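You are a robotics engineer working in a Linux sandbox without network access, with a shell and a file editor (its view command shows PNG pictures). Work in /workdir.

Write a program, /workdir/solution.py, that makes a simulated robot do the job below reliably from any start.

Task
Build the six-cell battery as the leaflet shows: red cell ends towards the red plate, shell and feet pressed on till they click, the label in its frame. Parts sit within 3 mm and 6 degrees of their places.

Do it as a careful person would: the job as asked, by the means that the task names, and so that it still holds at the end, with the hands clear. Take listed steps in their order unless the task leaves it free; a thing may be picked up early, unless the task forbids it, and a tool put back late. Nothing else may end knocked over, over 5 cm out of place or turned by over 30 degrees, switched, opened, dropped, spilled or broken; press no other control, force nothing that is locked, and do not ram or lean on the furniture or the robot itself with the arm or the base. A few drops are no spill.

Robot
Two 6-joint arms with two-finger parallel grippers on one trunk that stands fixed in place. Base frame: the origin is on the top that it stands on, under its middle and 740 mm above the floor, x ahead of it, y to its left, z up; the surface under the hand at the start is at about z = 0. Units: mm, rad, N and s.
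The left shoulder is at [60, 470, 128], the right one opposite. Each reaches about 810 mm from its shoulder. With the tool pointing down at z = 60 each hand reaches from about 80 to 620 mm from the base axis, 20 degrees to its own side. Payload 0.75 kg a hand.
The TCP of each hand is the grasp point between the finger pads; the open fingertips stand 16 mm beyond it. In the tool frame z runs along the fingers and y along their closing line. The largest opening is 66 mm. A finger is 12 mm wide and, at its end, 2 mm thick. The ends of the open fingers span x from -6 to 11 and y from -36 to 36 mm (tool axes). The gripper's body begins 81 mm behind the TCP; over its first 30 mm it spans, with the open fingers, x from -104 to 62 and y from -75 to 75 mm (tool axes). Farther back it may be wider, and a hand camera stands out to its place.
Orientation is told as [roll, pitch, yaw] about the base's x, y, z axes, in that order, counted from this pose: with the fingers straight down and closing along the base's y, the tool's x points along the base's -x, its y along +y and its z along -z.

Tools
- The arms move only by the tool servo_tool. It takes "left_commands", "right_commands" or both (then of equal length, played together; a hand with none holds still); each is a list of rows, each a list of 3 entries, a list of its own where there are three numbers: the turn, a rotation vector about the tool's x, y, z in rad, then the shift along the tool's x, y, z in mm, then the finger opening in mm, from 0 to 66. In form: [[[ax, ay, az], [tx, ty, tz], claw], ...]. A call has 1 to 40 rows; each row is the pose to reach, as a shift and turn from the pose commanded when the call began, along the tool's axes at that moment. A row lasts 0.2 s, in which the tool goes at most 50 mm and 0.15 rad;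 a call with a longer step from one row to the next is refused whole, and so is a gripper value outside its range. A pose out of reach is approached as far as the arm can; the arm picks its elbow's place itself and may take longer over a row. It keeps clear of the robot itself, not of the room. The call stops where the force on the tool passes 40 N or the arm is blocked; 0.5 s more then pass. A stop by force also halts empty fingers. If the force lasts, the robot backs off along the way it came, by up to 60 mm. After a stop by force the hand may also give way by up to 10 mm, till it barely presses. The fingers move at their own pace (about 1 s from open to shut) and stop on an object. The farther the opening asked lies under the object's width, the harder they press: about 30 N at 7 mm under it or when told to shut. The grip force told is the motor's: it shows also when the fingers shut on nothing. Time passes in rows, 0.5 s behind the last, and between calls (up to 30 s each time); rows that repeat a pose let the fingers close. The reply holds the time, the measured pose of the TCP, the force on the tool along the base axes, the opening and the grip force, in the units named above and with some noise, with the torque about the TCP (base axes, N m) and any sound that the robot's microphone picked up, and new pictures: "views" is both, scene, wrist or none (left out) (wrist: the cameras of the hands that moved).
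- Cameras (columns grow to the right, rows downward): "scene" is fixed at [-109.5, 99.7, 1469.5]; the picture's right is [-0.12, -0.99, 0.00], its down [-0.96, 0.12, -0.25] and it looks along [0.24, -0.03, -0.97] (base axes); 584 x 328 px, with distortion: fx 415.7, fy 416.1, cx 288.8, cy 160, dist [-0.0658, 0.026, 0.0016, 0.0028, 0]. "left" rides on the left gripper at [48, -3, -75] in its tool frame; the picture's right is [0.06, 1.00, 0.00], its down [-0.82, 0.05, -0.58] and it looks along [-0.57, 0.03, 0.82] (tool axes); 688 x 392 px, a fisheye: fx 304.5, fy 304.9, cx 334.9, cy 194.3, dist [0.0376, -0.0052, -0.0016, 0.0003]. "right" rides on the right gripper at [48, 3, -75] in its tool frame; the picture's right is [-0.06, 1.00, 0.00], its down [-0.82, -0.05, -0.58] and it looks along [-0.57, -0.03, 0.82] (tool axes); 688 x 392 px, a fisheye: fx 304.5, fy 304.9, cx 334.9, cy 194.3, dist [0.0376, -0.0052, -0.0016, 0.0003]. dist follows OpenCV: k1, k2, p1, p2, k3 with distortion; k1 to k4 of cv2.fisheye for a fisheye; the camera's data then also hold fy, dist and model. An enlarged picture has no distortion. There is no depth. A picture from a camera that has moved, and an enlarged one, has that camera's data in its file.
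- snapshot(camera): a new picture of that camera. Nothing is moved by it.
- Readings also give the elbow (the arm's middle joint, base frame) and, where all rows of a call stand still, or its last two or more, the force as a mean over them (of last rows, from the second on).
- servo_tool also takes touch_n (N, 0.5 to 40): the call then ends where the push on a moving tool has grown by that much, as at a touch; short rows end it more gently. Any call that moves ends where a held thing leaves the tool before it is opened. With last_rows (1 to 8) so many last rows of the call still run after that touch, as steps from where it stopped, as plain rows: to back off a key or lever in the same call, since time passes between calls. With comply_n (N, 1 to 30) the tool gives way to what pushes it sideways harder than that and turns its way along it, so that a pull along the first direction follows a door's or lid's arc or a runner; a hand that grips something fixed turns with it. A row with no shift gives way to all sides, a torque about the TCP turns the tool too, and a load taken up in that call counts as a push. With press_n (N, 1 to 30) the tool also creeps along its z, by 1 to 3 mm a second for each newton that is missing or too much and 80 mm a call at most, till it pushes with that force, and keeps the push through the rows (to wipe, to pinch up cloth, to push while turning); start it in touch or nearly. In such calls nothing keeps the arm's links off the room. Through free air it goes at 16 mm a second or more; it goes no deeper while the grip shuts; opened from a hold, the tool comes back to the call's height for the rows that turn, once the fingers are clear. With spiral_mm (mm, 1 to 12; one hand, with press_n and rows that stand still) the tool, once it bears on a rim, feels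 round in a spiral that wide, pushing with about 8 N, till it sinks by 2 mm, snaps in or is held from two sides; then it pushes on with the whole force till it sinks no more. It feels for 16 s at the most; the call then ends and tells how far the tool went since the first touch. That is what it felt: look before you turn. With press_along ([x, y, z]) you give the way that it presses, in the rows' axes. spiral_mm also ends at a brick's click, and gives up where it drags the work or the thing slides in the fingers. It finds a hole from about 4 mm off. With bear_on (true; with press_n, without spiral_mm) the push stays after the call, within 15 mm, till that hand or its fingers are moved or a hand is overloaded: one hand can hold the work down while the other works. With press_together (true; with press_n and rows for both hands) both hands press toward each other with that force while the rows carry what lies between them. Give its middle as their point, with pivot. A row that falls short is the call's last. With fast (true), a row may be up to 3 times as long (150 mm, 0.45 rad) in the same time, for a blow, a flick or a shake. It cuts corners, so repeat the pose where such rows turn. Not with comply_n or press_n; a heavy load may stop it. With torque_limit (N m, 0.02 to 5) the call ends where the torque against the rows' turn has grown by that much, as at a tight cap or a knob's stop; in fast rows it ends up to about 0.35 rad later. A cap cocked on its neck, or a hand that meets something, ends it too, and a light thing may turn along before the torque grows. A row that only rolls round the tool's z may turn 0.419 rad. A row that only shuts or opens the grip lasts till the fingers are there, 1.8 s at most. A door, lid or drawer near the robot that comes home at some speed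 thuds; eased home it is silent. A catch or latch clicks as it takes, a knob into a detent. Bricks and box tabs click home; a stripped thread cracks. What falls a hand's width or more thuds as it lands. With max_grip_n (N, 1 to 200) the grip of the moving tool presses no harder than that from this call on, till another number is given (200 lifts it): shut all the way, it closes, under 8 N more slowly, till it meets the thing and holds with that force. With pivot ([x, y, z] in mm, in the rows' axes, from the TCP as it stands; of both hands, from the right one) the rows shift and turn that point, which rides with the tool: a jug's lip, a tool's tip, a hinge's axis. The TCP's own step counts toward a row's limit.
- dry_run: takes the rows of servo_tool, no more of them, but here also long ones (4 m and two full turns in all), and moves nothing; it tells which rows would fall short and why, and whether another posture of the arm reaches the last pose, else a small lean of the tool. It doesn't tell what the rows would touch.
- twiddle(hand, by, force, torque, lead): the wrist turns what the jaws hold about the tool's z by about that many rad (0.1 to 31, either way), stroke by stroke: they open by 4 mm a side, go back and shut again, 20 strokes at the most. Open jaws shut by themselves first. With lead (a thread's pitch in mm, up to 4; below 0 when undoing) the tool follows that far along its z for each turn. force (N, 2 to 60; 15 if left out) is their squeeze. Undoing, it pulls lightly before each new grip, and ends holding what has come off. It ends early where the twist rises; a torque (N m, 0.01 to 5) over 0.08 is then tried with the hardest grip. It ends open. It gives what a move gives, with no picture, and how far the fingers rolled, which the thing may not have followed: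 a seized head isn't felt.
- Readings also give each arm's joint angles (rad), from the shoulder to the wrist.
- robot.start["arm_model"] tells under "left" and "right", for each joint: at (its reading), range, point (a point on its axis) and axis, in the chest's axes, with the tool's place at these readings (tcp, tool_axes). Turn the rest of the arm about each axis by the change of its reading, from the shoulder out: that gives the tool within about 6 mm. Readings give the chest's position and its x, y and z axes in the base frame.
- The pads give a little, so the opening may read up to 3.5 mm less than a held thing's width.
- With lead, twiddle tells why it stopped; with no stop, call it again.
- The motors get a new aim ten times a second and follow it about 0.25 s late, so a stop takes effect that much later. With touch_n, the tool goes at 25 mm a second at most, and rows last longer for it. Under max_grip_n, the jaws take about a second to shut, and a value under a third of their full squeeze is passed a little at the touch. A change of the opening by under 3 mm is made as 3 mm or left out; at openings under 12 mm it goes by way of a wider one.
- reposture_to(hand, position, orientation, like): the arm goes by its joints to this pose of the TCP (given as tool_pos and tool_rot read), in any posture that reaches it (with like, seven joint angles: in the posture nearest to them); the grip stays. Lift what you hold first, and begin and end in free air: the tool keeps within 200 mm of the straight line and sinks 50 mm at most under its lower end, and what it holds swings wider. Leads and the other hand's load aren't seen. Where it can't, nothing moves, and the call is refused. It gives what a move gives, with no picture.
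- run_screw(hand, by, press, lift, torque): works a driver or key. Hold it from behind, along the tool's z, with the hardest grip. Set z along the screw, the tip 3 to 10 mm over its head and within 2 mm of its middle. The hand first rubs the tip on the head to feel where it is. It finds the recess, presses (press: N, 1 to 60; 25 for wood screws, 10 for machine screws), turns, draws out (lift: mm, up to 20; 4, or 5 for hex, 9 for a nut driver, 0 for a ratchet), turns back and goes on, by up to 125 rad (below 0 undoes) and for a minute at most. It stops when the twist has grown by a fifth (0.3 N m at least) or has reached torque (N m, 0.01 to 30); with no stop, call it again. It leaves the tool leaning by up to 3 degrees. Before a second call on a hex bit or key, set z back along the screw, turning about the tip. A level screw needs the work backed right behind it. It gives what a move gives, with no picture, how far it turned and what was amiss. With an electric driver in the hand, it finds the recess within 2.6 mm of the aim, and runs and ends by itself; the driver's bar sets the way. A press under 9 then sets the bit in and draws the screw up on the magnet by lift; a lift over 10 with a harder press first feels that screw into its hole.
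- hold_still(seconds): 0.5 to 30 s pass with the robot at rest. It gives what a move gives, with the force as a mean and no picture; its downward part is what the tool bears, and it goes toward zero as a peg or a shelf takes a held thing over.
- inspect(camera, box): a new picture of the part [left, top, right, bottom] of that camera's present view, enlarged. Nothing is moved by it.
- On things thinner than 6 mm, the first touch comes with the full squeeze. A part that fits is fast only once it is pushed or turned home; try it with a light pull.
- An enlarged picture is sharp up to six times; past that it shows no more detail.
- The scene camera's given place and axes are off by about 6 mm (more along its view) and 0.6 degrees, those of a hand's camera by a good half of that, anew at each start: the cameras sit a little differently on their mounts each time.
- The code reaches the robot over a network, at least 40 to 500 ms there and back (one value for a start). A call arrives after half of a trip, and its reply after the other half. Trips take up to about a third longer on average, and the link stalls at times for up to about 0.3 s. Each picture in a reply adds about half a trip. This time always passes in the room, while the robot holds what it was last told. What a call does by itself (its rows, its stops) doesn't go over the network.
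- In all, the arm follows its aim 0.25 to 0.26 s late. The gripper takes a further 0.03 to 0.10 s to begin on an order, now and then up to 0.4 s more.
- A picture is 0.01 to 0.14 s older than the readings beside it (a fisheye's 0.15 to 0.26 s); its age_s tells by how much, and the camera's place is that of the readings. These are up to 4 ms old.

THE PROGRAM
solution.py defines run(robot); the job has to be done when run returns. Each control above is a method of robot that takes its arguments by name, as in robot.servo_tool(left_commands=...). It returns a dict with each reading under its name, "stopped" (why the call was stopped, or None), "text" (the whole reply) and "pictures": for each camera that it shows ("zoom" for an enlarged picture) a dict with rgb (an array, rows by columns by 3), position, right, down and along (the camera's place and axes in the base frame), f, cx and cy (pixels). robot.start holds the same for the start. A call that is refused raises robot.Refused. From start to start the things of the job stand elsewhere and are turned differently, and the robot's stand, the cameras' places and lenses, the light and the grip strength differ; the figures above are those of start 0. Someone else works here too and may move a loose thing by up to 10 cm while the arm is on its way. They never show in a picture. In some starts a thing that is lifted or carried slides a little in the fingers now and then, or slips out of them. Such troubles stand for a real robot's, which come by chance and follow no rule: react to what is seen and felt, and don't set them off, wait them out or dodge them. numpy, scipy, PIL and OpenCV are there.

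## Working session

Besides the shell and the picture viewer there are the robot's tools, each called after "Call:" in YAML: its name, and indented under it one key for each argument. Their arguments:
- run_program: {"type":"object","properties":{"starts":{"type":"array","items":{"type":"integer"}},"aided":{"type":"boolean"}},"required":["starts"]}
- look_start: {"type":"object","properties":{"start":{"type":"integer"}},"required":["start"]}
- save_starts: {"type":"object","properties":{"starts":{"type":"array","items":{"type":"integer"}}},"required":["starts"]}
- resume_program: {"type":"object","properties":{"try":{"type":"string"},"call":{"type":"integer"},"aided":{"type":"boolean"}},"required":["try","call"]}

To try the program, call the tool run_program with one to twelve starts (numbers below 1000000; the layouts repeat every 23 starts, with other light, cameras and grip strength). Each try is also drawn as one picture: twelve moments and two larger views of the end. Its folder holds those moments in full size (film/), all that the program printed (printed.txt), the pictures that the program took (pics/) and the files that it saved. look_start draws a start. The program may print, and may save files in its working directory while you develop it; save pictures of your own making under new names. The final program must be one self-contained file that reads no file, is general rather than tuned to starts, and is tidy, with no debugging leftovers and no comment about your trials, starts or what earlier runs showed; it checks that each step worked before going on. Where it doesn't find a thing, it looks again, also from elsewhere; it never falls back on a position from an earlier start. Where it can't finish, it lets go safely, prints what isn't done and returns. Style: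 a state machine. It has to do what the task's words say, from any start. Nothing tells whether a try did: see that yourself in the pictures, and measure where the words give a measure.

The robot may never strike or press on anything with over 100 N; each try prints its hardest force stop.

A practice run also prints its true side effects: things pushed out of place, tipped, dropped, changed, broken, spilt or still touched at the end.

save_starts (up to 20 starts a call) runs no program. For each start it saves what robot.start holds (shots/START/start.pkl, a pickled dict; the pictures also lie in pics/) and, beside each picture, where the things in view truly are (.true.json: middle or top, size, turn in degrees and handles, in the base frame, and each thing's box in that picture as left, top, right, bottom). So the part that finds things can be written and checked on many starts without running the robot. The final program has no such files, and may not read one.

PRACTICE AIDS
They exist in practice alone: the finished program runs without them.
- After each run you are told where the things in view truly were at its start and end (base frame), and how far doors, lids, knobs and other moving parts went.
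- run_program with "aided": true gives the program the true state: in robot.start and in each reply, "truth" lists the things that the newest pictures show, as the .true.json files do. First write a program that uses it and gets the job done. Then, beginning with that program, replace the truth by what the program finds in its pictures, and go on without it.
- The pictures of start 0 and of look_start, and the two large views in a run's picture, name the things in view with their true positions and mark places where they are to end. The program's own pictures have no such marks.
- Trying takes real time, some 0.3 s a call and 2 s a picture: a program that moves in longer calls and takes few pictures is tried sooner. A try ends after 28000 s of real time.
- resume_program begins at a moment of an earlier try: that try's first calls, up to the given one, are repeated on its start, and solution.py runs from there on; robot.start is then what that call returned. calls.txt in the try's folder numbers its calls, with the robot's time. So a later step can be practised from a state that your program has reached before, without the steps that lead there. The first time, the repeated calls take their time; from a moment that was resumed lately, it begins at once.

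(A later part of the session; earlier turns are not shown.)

```bash
cd /workdir && cat dev/src/35_parts.py dev/src/40_bench.py
```

```text
# --------------------------------------------------------------------------- the parts
# Each part's frame lies in its middle, with x along it and z up as it sits in the battery.

def block_shape(half, details):
    """A box; details(y) gives the edges and spots of the face at y, and details(None) those of the top."""
    half = np.array(half, float)
    faces = {key: details(key) for key in (half[1], -half[1], None)}

    def shape(eye):
        sight = unit(eye * (0, 1, 1) + 1e-6)
        shown = [faces[np.sign(eye[1]) * half[1]]] if abs(sight[1]) > 0.2 else []
        shown += [faces[None]] if sight[2] > 0.2 or not shown else []
        spots = [(name, points, weight / len(shown)) for _, marks in shown for name, points, weight in marks]
        aside = np.array([0, sight[2], -sight[1]]) * (np.abs(sight[:0:-1]) @ half[1:] + 3)
        beside = [way * aside + (share * half[0], 0, 0) for way in (1, -1) for share in (-0.9, 0, 0.9)]
        spots.append((spots[0][0], np.vstack([grid((-half[0] - 6, half[0] + 6), (0,), (0,)), beside]), -0.7))
        return np.vstack([box_edges(eye, half)] + [edges for edges, _ in shown]), spots
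    return shape


def plate_shape(colour):
    along = (-18, -14, -10, -6, 6, 10, 14, 18)

    def details(y):
        if y is None:
            return np.vstack([segment((x, -2, 9), (x, 2, 9)) for x in (-3, 3)]), [(colour, grid(along, (0,), (9,)), 1.0)]
        edges = [panel(-16.3, 16.3, y, -5, 5)] + [segment((x, y, 5), (x, y, 9)) for x in (-3, 3)]
        return np.vstack(edges), [(colour, np.vstack([grid(along, (y,), (7,)), grid((-18.4, 18.4), (y,), (-4, 2))]), 1.0)]
    return block_shape((20.5, 2, 9), details)


def connector_details(y):
    bounds, between = grid((-13.5, 0, 13.5), (-0.6, 0.6), (0,)).sum(1), (-17, -11.2, -6.7, -2.2, 2.2, 6.7, 11.2, 17)
    if y is None:
        return np.vstack([segment((x, -3, 9), (x, 3, 9)) for x in bounds]), [('yellow', grid(between, (0,), (9,)), 1.0)]
    return np.vstack([segment((x, y, -1), (x, y, 9)) for x in bounds]), [('yellow', grid(between, (y,), (-5, 5)), 1.0)]


def board_details(y):
    chips = [(-7, 7, -5.5, 3.5)] + [(way * left, way * right, low, high) for way in (1, -1) for left, right, low, high in
                                    ((47, 57, -7, 7), (34, 40, 2, 8), (17, 27, -6.5, 0.5))]
    if y is None:
        edges = [segment((x, side * 0.8, high), (x, side * 2.9, high)) for side in (1, -1) for *ends, _, high in chips for x in ends]
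        return np.vstack(edges), [('green', grid(np.linspace(-58, 58, 12), (0,), (9,)), 1.0)]
    edges = [panel(left, right, np.sign(y) * 2.9, low, high) for left, right, low, high in chips]
    bare = np.vstack([grid((-31, -23, -12, 0, 12, 23, 31), (y,), (7.5,)), grid((-44, -31, -12, 12, 31, 44), (y,), (0,))])
    return np.vstack(edges), [('green', bare, 1.0)]


def cell_shape(eye):
    edges = [flanks(eye, -31, 26, 9), ring(eye, 25, 9), ring(eye, -32.3, 8.8, -1), ring(eye, 32, 8.8, 1)]
    sight = unit(eye * (0, 1, 1) + 1e-6)
    aside = np.cross((1, 0, 0), sight)

    def band(xs, across):
        return np.array([(x, 0, 0) + a * aside + np.sqrt(max(81 - a * a, 0)) * sight for x in xs for a in across])
    outside = np.vstack([band((-24, -8, 8), (-13, 13)), [(-42, 0, 0)]])
    return np.vstack(edges), [('teal', band(np.linspace(-28, 20, 7), (-6.5, 0, 6.5)), 0.6),
                              ('red', band((28.5,), (-5, 0, 5)), 0.4), ('teal', outside, -0.5)]


def foot_shape(eye):
    swap = [2, 0, 1]
    back = [1, 2, 0, 4, 5, 3]
    rings = [ring(eye[swap], *circle) for circle in ((4, 6.8, 1), (2.7, 8, 1), (-4, 8, -1))]
    edges = np.vstack(rings + [flanks(eye[swap], -4, 2.7, 8)])[:, back]
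    sight = unit(eye)
    aside = unit(np.cross(sight, (0.1, 0.2, 1)))
    circle = np.array([np.cos(a) * aside + np.sin(a) * np.cross(sight, aside) for a in np.arange(10) * np.pi / 5])
    return edges, [('dark', np.vstack([3.5 * circle, 6 * aside, -6 * aside]), 1.0), ('dark', 13 * circle, -1.0)]


def shell_shape(eye):
    lines = [rectangle(48.2, 21.1, 7.5), rectangle(49.35, 22.25, 7.5)]
    inside = grid(np.linspace(-105, 105, 9), (-25.5, -10, 10, 25.5), (7.5,))
    outside = np.vstack([grid(np.linspace(-100, 100, 6), (-42, 42), (0,)), grid((-125, 125), (-15, 15), (0,))])
    return np.vstack([box_edges(eye, (111.9, 28.9, 7.4))] + lines), [('grey', inside, 1.0), ('grey', outside, -0.4)]


def label_shape(eye):
    margin = np.vstack([grid((-42, 42), (-14, 0, 14), (0,)), grid(np.linspace(-30, 30, 5), (-17,), (0,))])
    dispenser = np.vstack([grid((0, 20, 40), (-45, -27, 27, 45), (0,)), grid((55, 75), (-30, 0, 30), (0,))])
    return rectangle(45, 19, 0), [('white', margin, 1.0), ('white', dispenser, -0.7), ('blue', dispenser, -0.7)]


def flap_shape(eye):
    """The label beyond the crease that the fingers make in it."""
    sides = [segment((CREASE, y, 0), (45, y, 0)) for y in (-19, 19)]
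    margin = np.vstack([grid((42.5,), (-14, 0, 14), (0,)), grid(np.linspace(-15, 35, 6), (-17.5, 17.5), (0,))])
    return np.vstack(sides + [segment((45, -19, 0), (45, 19, 0))] * 2), [('white', margin, 1.0)]


def leaflet_shape(eye):
    return polygon(apply(LEAFLET_SHEET, [(0, -210, -148), (0, 210, -148), (0, 210, 148), (0, -210, 148)])), []


CREASE = -22.5
UPRIGHT = ((0, 0, 0),)
EITHER_WAY = UPRIGHT + ((0, 0, 2),)
UP_OR_FLAT = UPRIGHT + ((1, 0, 0), (-1, 0, 0))
LEAFLET_SHEET = pose(axes=rotation((0, 0.46, 0))) @ pose((0, 0, 148))


class Kind:
    """A sort of part."""

    def __init__(self, name, half, shape, colour, gaps, sure, rests=UP_OR_FLAT, spins=2, tips=2.5, shifts=(0, 8, -8),
                 squash=2.5, entry=14.0, release=1.5, play=2.0, force=24.0):
        self.name, self.half, self.shape = name, np.array(half, float), shape
        self.colour, self.gaps = colour, gaps  # the colour that gives it away, and the width of gaps in that colour
        self.sure = sure  # the least score of a close picture that does show it
        self.rests = [rotation(np.pi / 2 * np.array(rest)) for rest in rests]  # the ways it may lie
        self.spins = [flat_pose(0, 0, 0, 2 * np.pi * k / spins) for k in range(spins)]  # turns that leave it the same
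        self.tips, self.shifts = tips, shifts  # the fingertips take it at this height, at one of these places along it
        self.squash = squash  # held properly, it reads at most this much thinner than it is
        self.entry, self.release = entry, release  # it is lined up, and let go, this far over its seat
        self.play = play  # held up by less than this, it has entered its seat
        self.force = force  # the most that it is pressed with

    def height(self, axes):
        """How high its middle is when it lies like that on the bench."""
        return self.half[2] if self is CELL else np.abs(axes[2]) @ self.half

    def corners(self, frame):
        return apply(frame, grid((-1, 1), (-1, 1), (-1, 1)) * self.half)


BLACK_PLATE = Kind('black plate', (20.5, 2, 9), plate_shape('dark'), 'dark', 11, 0.8)
WHITE_PLATE = Kind('white plate', (20.5, 2, 9), plate_shape('cream'), 'cream', 12, 0.7)
RED_PLATE = Kind('red plate', (20.5, 2, 9), plate_shape('red'), 'red', 12, 0.8)
BOARD = Kind('board', (60, 3, 9), block_shape((60, 0.8, 9), board_details), 'green', 15, 0.65,
             shifts=(0, 14, -14, 25, -25), squash=5.0)
CONNECTOR = Kind('connector', (20, 3, 9), block_shape((20, 3, 9), connector_details), 'yellow', 4, 0.8, play=5.0, force=32.0)
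CELL = Kind('cell', (32.5, 9, 9), cell_shape, 'teal', 4, 0.88, EITHER_WAY, spins=1, tips=-3.0, shifts=(0, 7, -7, 14, -14),
            squash=2.0, entry=24.0, release=6.5, play=2.5)
SHELL = Kind('upper shell', (112, 29, 7.5), shell_shape, 'grey', 1, 0.8, UPRIGHT, tips=0.5, shifts=(0, 12, -12),
             squash=4.0, entry=15.0, release=1.0, play=4.0, force=36.0)
FOOT = Kind('foot', (8, 8, 4), foot_shape, 'dark', 4, 0.95, UPRIGHT, spins=12, tips=-2.0, shifts=(0,),
            squash=5.5, entry=7.5, release=0.0, play=3.5, force=36.0)
LABEL = Kind('label', (45, 19, 0.1), label_shape, 'white', 1, 0.8, EITHER_WAY)
PLATES = (BLACK_PLATE, WHITE_PLATE, RED_PLATE)


def patches(view, kind, height):
    """Poses on a level plane where patches of a kind's colour suggest it; a patch that is too short may be either end."""
    mask = (view.colour(kind.colour) > 0.45).astype(np.uint8)
    scale = view.focal[0] / (view.height + 30 - height)
    if kind in (SHELL, LABEL):
        mask = cv2.morphologyEx(mask, cv2.MORPH_CLOSE, disc(5 * scale))
        mask = cv2.morphologyEx(mask, cv2.MORPH_OPEN, disc(kind.half[1] * scale))
    count, labels = cv2.connectedComponents(cv2.dilate(mask, disc(kind.gaps * scale)))
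    stride = 1 + len(rows) // 40000
    rows, columns = rows[::stride], columns[::stride]
    points = view.on_plane(np.c_[columns, rows], height)
    shown = view.sees(points) & (np.abs(points[:, :2] - (300, 0)) < (420, 760)).all(1)
    points, numbers = points[shown, :2].astype(np.float32), labels[rows, columns][shown]
    for number in np.flatnonzero(np.bincount(numbers, minlength=count) >= 8):
        middle, sides, angle = cv2.minAreaRect(points[numbers == number])
        lacking = 2 * kind.half[0] - max(sides)
        if -32 < lacking < kind.half[0] and min(sides) < 2 * kind.half[1:].max() + 32:
            patch = flat_pose(*middle, height, np.radians(angle) + (sides[1] > sides[0]) * np.pi / 2)
            for shift in (lacking / 2, -lacking / 2) if abs(lacking) > 22 else (0,):
                yield patch @ pose((shift, 0, 0))


def disc(size):
    size = 2 * int(size / 2) + 1
    return cv2.getStructuringElement(cv2.MORPH_ELLIPSE, (size, size))


def spread_of(kind, shift):
    """How far a part's pose may be from a guess that is good to about that shift."""
    turn = shift / max(kind.half[0], 15)
    return shift, shift, shift, 0.003 if kind is CELL else min(0.02 * shift, shift / kind.half[1]), turn, turn


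def locate(view, kind, guess):
    """The best fit for a part that should be near a guess."""
    fits = find(view, kind, lambda place: np.linalg.norm((place - guess[:3, 3])[:2]) < 25 + kind.half[0] / 2)
    return max(fits + [Fit(kind.shape, [view], guess, spread_of(kind, 3.0)).run()], key=lambda fit: fit.score)


def find(view, kind, wanted=lambda place: True, support=3.0):
    """Fits for the things of that kind which one picture shows."""
    found = []
    for patch in patches(view, kind, support + kind.half[2]):
        if wanted(patch[:3, 3]):
            size = max(kind.half[0], 15)
            spread = (3.5, 2.5 + size / 50, 2.5, 0.03, 2.5 / size, 3.5 / size)
            guesses = [pose((*patch[:2, 3], support + kind.height(rest)), patch[:3, :3] @ rest) for rest in kind.rests]
            found.append(max((Fit(kind.shape, [view], guess, spread, patch[:3, :3]).run(480, 2) for guess in guesses),
                             key=lambda fit: fit.score))
    return found
# --------------------------------------------------------------------------- what stands on the bench

DISPENSER_TOP = 75.0
SHELL_TOP = 31.0
CARRY = 72.0


class Part:
    def __init__(self, kind, frame, score):
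        self.kind, self.pose, self.score, self.seat = kind, frame, score, None

    @property
    def place(self):
        return self.pose[:3, 3]

    @property
    def toppled(self):
        return abs(self.pose[2, 2]) < 0.55

    def box(self):
        return Box(self.pose, self.kind.half, 1.0)


class Seat:
    """A part's place in the battery, in the jig's frame."""

    def __init__(self, step, kind, x, y, z, yaw=0.0):
        self.step, self.kind, self.pose = step, kind, flat_pose(x, y, z, yaw)
        self.part, self.tries = None, 0


def leaflet_seats():
    """The seats in the leaflet's order."""
    plates = zip((BLACK_PLATE, WHITE_PLATE, WHITE_PLATE, RED_PLATE), (-105, -35, 35, 105))
    return ([Seat(2, kind, x, -4.0, 19, np.pi / 2) for kind, x in plates]
            + [Seat(3, BOARD, -30, 22.25, 19), Seat(3, CONNECTOR, 70, 22.25, 19)]
            + [Seat(4, CELL, bay, lane, 19) for bay in BAYS[::-1] for lane in LANES[::-1]]
            + [Seat(5, SHELL, 0, 0.45, SHELL_TOP - 7.5)]
            + [Seat(6, FOOT, x, 0.45, SHELL_TOP + 4) for x in (-90, 90)]
            + [Seat(7, LABEL, 0, 0.45, SHELL_TOP)])


class Box:
    """Something to keep away from by a margin."""

    def __init__(self, frame, half, margin):
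        self.place, self.inverse, self.half, self.margin = frame[:3, 3], inverse(frame), np.array(half, float), margin

    def clearance(self, points):
        outside = np.abs(apply(self.inverse, points)) - self.half
        return np.linalg.norm(np.maximum(outside, 0), axis=-1) + np.minimum(outside.max(-1), 0) - self.margin


FINGER_SKIN = np.array([(x, y, TIP[2] - up) for up in (0, 3, 6, 10, 15, 22, 30, 45, 60, 75)
                        for x in np.linspace(-2 - 0.36 * up, 8 + 0.19 * up, 4) for y in (0.1 * up, 1.5 + 0.46 * up)])
HAND_SKIN = np.vstack([grid((-40, -6, 28), np.linspace(-78, 78, 9), (-75, -105)), grid((38, 62), (-22, 0, 22), (-72, -100)),
                       grid((-120, -90, -60), (-25, 0, 25), (-94, -145)), grid((-35, 35), (-35, 35), (-160, -200, -235))])


def hand_points(tool, width):
    """Points on the skin of the hand; those of the fingers come first."""
    finger = FINGER_SKIN + (0, width / 2, 0)
    return apply(tool, np.vstack([finger, finger * (1, -1, 1), HAND_SKIN]))


def hand_boxes(tool):
    """The fingers, the rail, the cameras and the wrist of a hand."""
    return [Box(tool @ pose(middle), half, 5) for middle, half in (((0, 0, -30), (20, 30, 46)), ((-6, 0, -90), (34, 78, 15)),
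                                                                   ((-29, 0, -110), (91, 25, 38)), ((0, 0, -190), (35, 35, 45)))]


class Bench:
    """The parts, the seats and all that the hands must keep clear of."""

    CELLS = grid(np.arange(-100, 760, 5), np.arange(-700, 700, 5), (0,)).reshape(172, 280, 3)

    def __init__(self):
        self.jig, self.parts, self.seats = None, [], leaflet_seats()
        self.walls, self.snags = [], []
        self.bare, self.top = np.zeros(self.CELLS.shape[:2], np.float32), None
        self.fixtures = {'trunk': Box(pose(), (0, 0, 600), 42), 'flange': Box(pose(), (48, 48, 16), 3)}

    def note_arm(self, arm):
        foot = pose(arm.chain.shoulder * (1, 1, 0))
        self.fixtures[arm.side + ' plate'] = Box(foot, (92, 92, 20), 5)
        self.fixtures[arm.side + ' base'] = Box(foot, (0, 0, 135), 100)

    def goal(self, seat):
        return self.jig @ seat.pose

    def loose(self, kind):
        return [part for part in self.parts if part.kind is kind and part.seat is None]

    def open_seats(self, kind):
        return [seat for seat in self.seats if seat.kind is kind and seat.part is None]

    def in_jig(self, place):
        return (np.abs(apply(inverse(self.jig), place)[:2]) < (128, 45)).all()

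    def may_lie(self, place):
        """Whether a part could lie loose there."""
        return self.top.clearance(place) < 0 and all(box.clearance(place) + box.margin > 3 for box in self.fixtures.values())

    def boxes(self, ignore=(), jig=True):
        boxes = list(self.fixtures.values()) + self.walls + self.snags + [part.box() for part in self.parts if part not in ignore]
        if jig and self.jig is not None:
            boxes += [Box(self.jig, (112, 29, 22), 1), Box(self.jig, (126, 43, 14), 1)]
        return boxes

    def clearance(self, tool, width, boxes, load=None):
        """The least room that the hand, and the points of its load, have at that pose."""
        points = hand_points(tool, width)
        room = min(points[:, 2].min() + 2, points[2 * len(FINGER_SKIN):, 2].min() - 12)
        points = points if load is None else np.vstack([points, apply(tool, load)])
        near = [box for box in boxes if box.clearance(tool[:3, 3]) < 260]
        return min([room] + [box.clearance(points).min() for box in near])

    def note_bare(self, view):
        """Marks where the picture shows the bare bench."""
        blue = view.sample('blue', view.project(self.CELLS), 0) * view.sees(self.CELLS)
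        self.bare = np.maximum(self.bare, blue * (np.linalg.norm(self.CELLS - view.pose[:3, 3], axis=2) < 1.8 * view.height))

    def is_bare(self, points):
        return lookup(self.bare, ((points - self.CELLS[0, 0]) / 5)[..., 1::-1]) > 0.5

    def find_edges(self):
        """The bench's top is the box round the largest bare patch; the room's walls are behind it and on its right."""
        mask = cv2.morphologyEx((self.bare > 0.5).astype(np.uint8), cv2.MORPH_OPEN, disc(3))
        labels = cv2.connectedComponents(mask)[1]
        if not labels.any():
            raise Trouble('the bench is not seen')
        points = self.CELLS[labels == 1 + np.bincount(labels.ravel())[1:].argmax()]
        self.top = Box(pose((points.max(0) + points.min(0)) / 2), np.ptp(points, axis=0) / 2 + 100 * UP, 0)
        self.walls = [Box(pose((points[:, 0].max() + 110, 0, 0)), (100, 900, 900), 0),
                      Box(pose((0, points[:, 1].min() - 150, 0)), (900, 100, 900), 0)]

    def find_leaflet(self, views):
        """The leaflet hides a long strip of the bench, with bare bench before it and at its ends."""
        hidden = grid((10, 50, 90), np.linspace(-200, 200, 21), (0,))
        bare = np.vstack([grid((-12,), np.linspace(-200, 200, 21), (0,)), grid((10, 30, 50, 70, 90), (-225, 225), (0,))])
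        frames = np.array([flat_pose(x, y, 0, yaw) for x, y, yaw in grid(range(350, 650, 10), range(-460, 470, 10), (-0.2, 0, 0.2))])
        share = [self.is_bare(carried(frames, points)).mean(1) for points in (bare, hidden)]
        guess = frames[np.argmax(share[0] - 2 * share[1])]
        fit = Fit(leaflet_shape, views, guess, (6, 10, 2, 0.003, 0.03, 0.04)).run(600)
        if fit.lines > 0.3:
            self.fixtures['leaflet'] = Box(fit.pose @ LEAFLET_SHEET @ pose((5, 0, 0)), (5, 210, 149), 8)
            self.fixtures['stand'] = Box(fit.pose @ pose((100, 0, 0)), (95, 210, 16), 3)
        return fit

    def note_dispenser(self, label):
        level = flat_pose(*label[:2, 3], 0, yaw_of(label))
        self.fixtures['dispenser'] = Box(level @ pose((36, 0, 0)), (54, 58, DISPENSER_TOP), 4)
        self.fixtures['peel bar'] = Box(level @ pose((-18, 0, DISPENSER_TOP - 3)), (5, 50, 3), 1.5)

    def note_snags(self, places):
        """Places where something unseen held up the fingertips."""
        self.snags += [Box(pose(place), (0, 0, 0), 3) for place in places]

    def overlapping(self, kind, frame):
        """The loose parts that lie where a part of that kind would at that pose."""
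        box = Box(frame, kind.half, 3)
        return [part for part in self.parts if part.seat is None and (part.kind is LABEL) == (kind is LABEL)
                and min(part.box().clearance(frame[:3, 3]) - 2, box.clearance(part.place)) < 0]

    def note(self, kind, fit):
        """Takes in a sighting: a new part, or a better pose for a known one."""
        others = self.overlapping(kind, fit.pose)
        if not any(part.score >= fit.score + 0.25 * (part.kind is not kind) for part in others):
            self.forget([part for part in others if fit.score > part.score + 0.25 * (part.kind is not kind)])
            self.parts.append(Part(kind, fit.pose, fit.score))

    def forget(self, parts):
        self.parts = [part for part in self.parts if part not in parts]
```

```bash
cd /workdir && cat dev/src/45_plans.py dev/src/50_skills.py dev/src/55_label.py
```

```text
# --------------------------------------------------------------------------- choosing an arm and a hold

LEANS = (0.0, 0.15, -0.15, 0.3, -0.3, 0.42, -0.42, 0.55, -0.55)
RELAY = 9.0  # the cost of standing a part on the bench and taking it anew

# A plan: the arm; the turn from the part's pose to its pose in the shut fingers, and the tool's pose in that;
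# and the pose to bring it to, or None if it has to go by way of the bench.
Plan = namedtuple('Plan', 'cost arm turn hold goal')


def holding(along, tips, yaw=0.0, lean=0.0):
    """The tool's pose in the frame of a part that it holds from above."""
    return tool_pose((along, 0, tips + 4 * abs(np.sin(lean))), yaw, lean) @ pose(-TIP)


def thickness(kind, hold):
    return 2 * kind.half[np.abs(hold[:3, 1]).argmax()]


def handing_place(kind):
    """How far from a part's middle each of two hands holds it."""
    return min(kind.half[0] - 9, 14)


def holds(part):
    """The ways to take a part, each with its cost and whether it also serves to put the part in."""
    kind = part.kind
    if part.toppled:
        upright = pose(axes=rotation((np.sign(part.pose[2, 1]) * -np.pi / 2, 0, 0)))
        return [(upright @ holding(way * handing_place(kind), 1.0 - kind.half[1], yaw, lean), 10 * abs(lean), True)
                for way in (1, -1) for yaw in (0, np.pi) for lean in LEANS[:7]]
    ways = [(holding(along, kind.tips, yaw, lean), abs(along) / 7 + 10 * abs(lean), abs(lean) < 0.5)
            for along in kind.shifts for yaw in ((0, np.pi) if kind is CELL else (0,)) for lean in LEANS]
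    if kind in PLATES + (CONNECTOR,):
        ways += [(holding(0, -2.0, np.pi / 2, lean), 3 + 10 * abs(lean), False) for lean in LEANS]
    return ways


def turns(part):
    """The turns by which the fingers may come at a part, each with its cost; a roll tips any but a cell a little."""
    kind = part.kind
    rolls = {CELL: (0.2, 0.4), SHELL: (0.06,), FOOT: ()}.get(kind, () if part.toppled else (0.13,))
    rolls = [(0, 0)] + [(way * roll, 8 * roll if kind is CELL else 6) for roll in rolls for way in (1, -1)]
    return [(spin @ pose(axes=rotation((roll, 0, 0))), cost) for roll, cost in rolls
            for spin in kind.spins[:1 if part.toppled else None]]


def meetings(arm, hold):
    """The pose in which an arm holds out a toppled part, its top turned to the other arm."""
    frames = [pose((290, 0, 130), rotation((arm.sign * np.pi / 4, 0, 0)) @ rotation((0, 0, yaw))) for yaw in (0, np.pi)]
    return [frame for frame in frames if (frame @ hold)[2, 2] < 0]


def cheapest(options):
    return min(options, key=lambda option: option[0], default=(np.inf, None))


class Planner:
    """Plans for bringing a part to a seat."""

    def __init__(self, bench, arms, part, seat):
        self.bench, self.arms, self.part, self.seat = bench, arms, part, seat
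        self.round_seat = bench.boxes([part] + [other for other in bench.parts if other.kind is CELL or not other.seat], jig=False)
        ways = [(arm, hold, cost, *(self.putting(arm, hold) if serves else (np.inf, None)))
                for arm in arms for hold, cost, serves in holds(part)]
        self.least = min(cost + put for _, _, cost, put, _ in ways)
        if self.least == np.inf:
            raise Trouble('the seat of the %s is out of reach' % part.kind.name)
        self.options = [Plan(cost + put - self.least, arm, None, hold, goal) if part.toppled or put < self.least + RELAY
                        else Plan(cost + RELAY, arm, None, hold, None) for arm, hold, cost, put, goal in ways]

    def putting(self, arm, hold):
        """The cost of putting the part in with that hold, and its pose then."""
        kind = self.part.kind
        goals = meetings(arm, hold) if self.part.toppled else [self.bench.goal(self.seat) @ spin for spin in kind.spins]
        return cheapest((arm.cost(goal @ pose(kind.release * UP) @ hold, thickness(kind, hold) + 5, self.round_seat), goal)
                        for goal in goals)

    def best(self, frame, arms):
        """The cheapest plan if the part lies at that pose."""
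        boxes, best = self.bench.boxes([self.part]), Plan(np.inf, None, None, None, None)
        for option in sorted(self.options, key=lambda option: option.cost):
            for turn, cost in turns(self.part) if option.arm in arms else ():
                if option.cost + cost < best.cost:
                    cost += option.arm.cost(frame @ turn @ option.hold, thickness(self.part.kind, option.hold) + 8, boxes)
                    best = cheapest([best, option._replace(cost=option.cost + cost, turn=turn)])
        return best

    def resting_place(self, arm, hold):
        """A bare spot on which that arm can stand the part, and from which it gets to its seat most easily."""
        half, bench = self.part.kind.half, self.bench
        boxes, side = bench.boxes([self.part]), np.sign(bench.goal(self.seat)[1, 3])
        ground = grid(np.linspace(-1, 1, 9) * (half[0] + 10), np.linspace(-1, 1, 5) * (half[1] + 14), (-half[2],))
        frames = np.array([flat_pose(x, y, half[2], yaw) for x, y, yaw in
                           grid(range(110, 450, 15), range(-300, 310, 15), np.arange(8) * np.pi / 4)])
        frames = frames[np.linalg.norm(carried(frames @ hold, np.array([[0, 0, -WRIST_TO_TCP]]))[:, 0] - arm.chain.shoulder, axis=1) < REACH - 14]
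        frames = frames[bench.is_bare(carried(frames, ground)).all(1)]
        room = np.min([box.clearance(carried(frames, ground + 10 * UP)).min(1) for box in boxes], 0)
        order = np.argsort(np.abs(frames[:, 1, 3] - side * 25) / 15 - np.minimum(room, 25) / 6)
        best = (np.inf, None)
        for rank, frame in enumerate(frames[order][room[order] > 0][:500]):
            cost = arm.cost(frame @ hold, thickness(self.part.kind, hold) + 14, boxes)
            if cost < best[0]:
                best = cheapest([best, (cost + self.best(frame, self.arms).cost, frame)])
            if best[0] < 2 + rank / 40:
                break
        return best[1]
# --------------------------------------------------------------------------- what an arm can do

HOVER = 24.0
ELBOW = 42.0


def squared(frame):
    """A held part's pose in the tool's frame as the pads leave it: midway between them and parallel to them."""
    k = np.abs(frame[1, :3]).argmax()
    across = frame[:3, k] * np.sign(frame[1, k])
    return pose(frame[:3, 3] * (1, 0, 1), rotation(np.cross(across, (0, 1, 0))) @ frame[:3, :3])


def sighting(point, distance, yaw, pitch=0.0, roll=0.0, slant=0.36):
    """The tool's pose from which its camera sees that point at that distance; at the usual slant, between the fingers."""
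    return tool_pose(point, yaw, pitch, roll) @ pose(-np.array([48, 0, -75]) - distance * unit((-slant, 0, 0.93)))


class Worker(Arm):
    """An arm that knows the bench: it keeps clear of things, looks at parts, takes them and sets them down."""

    def __init__(self, robot, side, bench):
        super().__init__(robot, side)
        self.bench, self.parking = bench, tool_pose((280, self.sign * 400, 230))
        self.fellow = None
        bench.note_arm(self)

    # ---- getting about

    def load(self):
        if self.held is not None:
            return apply(self.in_hand, grid(np.linspace(-1, 1, 9), (-1, 1), (-1, 1)) * self.held.kind.half)

    def elbow_room(self, joints):
        return min([wall.clearance(self.chain.links(joints)[1][2]) - ELBOW for wall in self.bench.walls], default=np.inf)

    def room(self, path):
        """The least room that the arm and its load have in these postures."""
        boxes, width = self.bench.boxes([self.held]) + hand_boxes(self.fellow.pose), max(self.width, self.claw)
        return min(min(self.bench.clearance(self.chain.forward(joints), width, boxes, self.load()), self.elbow_room(joints))
                   for joints in path)

    def can_go(self, tool, room=10.0):
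        joints = self.chain.posture(tool)
        return joints is not None and self.room([joints]) > room and self.route(tool) is not None

    def raised(self, tool, height):
        return self.chain.drawn_in(shifted(tool, UP * max(height - tool[2, 3], 0)))

    def routes(self, target):
        """Ways to target, the lowest and shortest first, as their room to spare and their joint angles."""
        for height in np.unique(np.maximum((CARRY, 100, 135, 180, 240), min(self.pose[2, 3], target[2, 3]))):
            first, last = self.raised(self.pose, height), self.raised(target, height)
            hubs = [pose((270, self.sign * 200, height), end[:3, :3]) for end in (first, last)]
            for stops, arc in (([last], False), ([last], True), ([hubs[0], last], False), ([hubs[1], last], False)):
                try:
                    rise, across = self.line(first, 12.0), []
                    for stop in stops:
                        across += self.line(stop, start=(rise + across)[-1], arc=arc)
                    fall = self.line(target, 12.0, across[-1])
                except Trouble:
                    continue
                yield self.room(rise[-1:] + across), rise + rise[-1:] * (len(rise) > 1) + across + across[-1:] * (len(fall) > 1) + fall

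    def route(self, target):
        """The first roomy way up, across and down to target, else the roomiest; or None."""
        best = (-2.0, None)
        for route in self.routes(target):
            best = max(best, route, key=lambda option: option[0])
            if best[0] > 9:
                break
        return best[1]

    def travel(self, target):
        path = self.route(target)
        if path is None:
            raise Trouble('the %s arm has no clear way' % self.side)
        self.follow(path)

    def rise(self, height):
        self.move(self.raised(self.pose, self.pose[2, 3] + height), 5.0, free=False)

    def back_off(self, distance, step=10.0):
        self.move(self.pose @ pose((0, 0, -distance)), step, free=False)

    def park(self):
        if np.linalg.norm((self.pose - self.parking)[:3, 3]) > 30:
            self.travel(self.parking)

    def cost(self, tool, opening, boxes):
        """How awkward it is to come down to that pose and work there."""
        joints = self.chain.posture(tool)
        if joints is None or self.chain.posture(shifted(tool, UP * 32), 0.3) is None or self.elbow_room(joints) < 3:
            return np.inf
        room, stretch = self.bench.clearance(tool, opening, boxes), np.linalg.norm(self.chain.wrist(tool)) - REACH
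        return max(3 - room, 0) + 2 * max(-room, 0) + 0.2 * abs(joints[5]) + max(stretch + 35, 0) / 8

    # ---- looking

    def picture_of(self, kind, frame, margin=10.0):
        return self.zoom_on(kind.corners(frame), margin)

    def vantage(self, point, distance, yaw, turns, pitch=0.0, slant=0.36):
        """The first pose, of those turned from yaw by these angles, from which to look at a point; or None."""
        for extra, lean in ((0, 0.0), (0, 0.25), (0, -0.25), (45, 0.0), (45, 0.3), (45, -0.3)):
            for turn in turns:
                tool = sighting(point, distance + extra, yaw + turn, pitch + lean, slant=slant)
                if self.can_go(tool):
                    return tool

    def side_view(self, kind, frame, tool):
        """A picture of a part from beside the pose in which the tool is to work on it."""
        yaw = yaw_of(tool @ pose(axes=DOWN))
        vantage = self.vantage(frame[:3, 3], max(110 + kind.half[0], 140), yaw, (0.8, -0.8, 0.45, -0.45, 1.4, -1.4, 0))
        self.travel(self.raised(tool, 100) if vantage is None else vantage)
        return self.picture_of(kind, frame, 25.0)

    def measure_load(self):
        """Finds how the part lies in the fingers."""
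        kind = self.held.kind
        view = self.picture_of(kind, self.pose @ self.in_hand).in_hand()
        fit = Fit(kind.shape, [view], self.in_hand, (2, 0.25, 1.2, 0.003, 1.5 / max(kind.half[0], 20), 0.004), np.eye(3)).run()
        if fit.score < kind.sure - 0.25:
            raise Trouble('the %s is not seen in the hand' % kind.name)
        self.in_hand = fit.pose

    # ---- handling

    def grips(self, kind, hold):
        return thickness(kind, hold) - kind.squash < self.width < thickness(kind, hold) + 2

    def take(self, part, frame, hold):
        """Comes down from just above a part and closes on it; if it gets no proper hold, once more a little lower."""
        kind, tool = part.kind, frame @ hold
        opening = max(thickness(kind, hold) + 9, 14)
        self.grip(opening)
        self.settle(tool @ pose((0, 0, -16)), across=1.0, height=2.5, turn=0.02)
        self.move(tool @ pose((0, 0, -3)), 4.0)
        for deeper in (0.0, 2.0):
            self.settle(tool @ pose((0, 0, deeper)), across=0.8, height=0.7, turn=0.015, tries=4)
            if np.linalg.norm((self.pose - tool)[:3, 3]) > 3.5:
                self.bench.note_snags(apply(self.pose, TIP + grid((0,), (-opening / 2, opening / 2), (0,))))
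                raise Trouble('the fingers do not get round the %s' % kind.name)
            in_hand = squared(inverse(self.pose) @ frame)
            self.grip(0)
            if self.grips(kind, hold):
                self.held, self.in_hand, self.bench.snags = part, in_hand, []
                return
            missed = self.width < thickness(kind, hold) / 3
            self.grip(opening)
            if missed:
                break
        raise Trouble('the fingers missed the %s' % kind.name)

    def tool_for(self, frame):
        return frame @ inverse(self.in_hand)

    def let_go(self, by):
        self.held.pose, self.held = self.pose @ self.in_hand, None
        self.grip(max(self.width + by, 13))

    def set_down(self, frame):
        """Stands the held part on the bench."""
        self.travel(shifted(self.tool_for(frame), UP * HOVER))
        self.measure_load()
        tool = self.tool_for(frame)
        self.settle(shifted(tool, UP * 8), across=1.5, height=2.0)
        self.descend(shifted(tool, UP * -0.8), 2.0)
        self.let_go(14.0)
        self.rise(HOVER)

    def slot_in(self, goal):
        """Lowers the held part into its seat, trying a little to each side until it goes in."""
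        kind = self.held.kind
        for offset in ((0, 0), (0, 0), (0, 0.9), (0, -0.9), (1.2, 0), (-1.2, 0)):
            self.measure_load()
            tool = self.tool_for(goal @ pose((*offset, 0)))
            self.settle(shifted(tool, UP * kind.entry))
            if self.descend(shifted(tool, UP * kind.release)) < kind.play:
                return
            self.move(shifted(tool, UP * (kind.entry + 3)), 3.0, free=False)
        raise Trouble('the %s does not go into its seat' % kind.name)

    def tuck_in(self, goal):
        """Lowers a cell with one end first, slides that end against its plate and lets the other end down."""
        def tool(way, along, height, tilt):
            return self.tool_for(goal @ pose((way * along, 0, height), rotation((0, way * tilt, 0))))
        first = min((1, -1), key=lambda way: np.linalg.norm(self.chain.wrist(tool(way, 0, 20, 0.13))))
        for way, shove in ((first, 2.0), (first, 3.5), (-first, 2.5)):
            self.measure_load()
            self.settle(tool(way, -1.5, CELL.entry, 0.13), across=0.7)
            if self.descend(tool(way, -1.5, 15.5, 0.13)) < CELL.play:
                self.move(tool(way, shove, 15.5, 0.13), 1.2, free=False)
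                self.move(tool(way, shove - 0.8, 11.5, 0.0), 1.2, free=False)
                if self.descend(tool(way, shove - 1.4, CELL.release, 0.0)) < CELL.play:
                    return
            self.move(tool(way, 0, CELL.entry + 3, 0.0), 3.0, free=False)
        raise Trouble('the cell does not go between its plates')

    def press(self, tool, force, done):
        """Presses with the fingertips, ever harder, until done(height over tool); gives that height."""
        self.travel(shifted(tool, UP * 12))
        self.settle(shifted(tool, UP * 10), across=0.8, height=2.0, turn=0.02)
        height = self.descend(tool)
        try:
            for push in np.arange(8, force + 1, 4):
                if done(height) or self.force[2] > 37:
                    break
                self.push(tool, push)
                height = self.above(tool)
        except Trouble as stop:
            print('The press ended early:', stop)
        self.move(shifted(tool, UP * 14), 4.0, free=False)
        return height
# --------------------------------------------------------------------------- handling the label
# The label's x runs from the end that overhangs the dispenser to the free end.

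PINCH = 12.0  # how far the fingers reach over the label's end
TAKING, LAYING = 0.5, 0.7  # how steeply the fingers point down while taking it and while laying it
FLAP = LABEL.half[0] - CREASE


def pinching(pitch, flip):
    """The tool's pose in the frame of the label whose end it pinches."""
    along, across = np.array([np.cos(pitch), 0, -np.sin(pitch)]), flip * np.array([np.sin(pitch), 0, np.cos(pitch)])
    return pose((PINCH - LABEL.half[0], 0, 0), np.c_[np.cross(across, along), across, along]) @ pose(-TIP)


def laying(goal, slope):
    """The pose of the label's pinched end while its flap rises from the free end, in its place, at that slope."""
    crease = (LABEL.half[0] - FLAP * np.cos(slope), 0, FLAP * np.sin(slope) + 0.5)
    return goal @ pose(crease, rotation((0, LAYING, 0))) @ pose((-CREASE, 0, 0))
```

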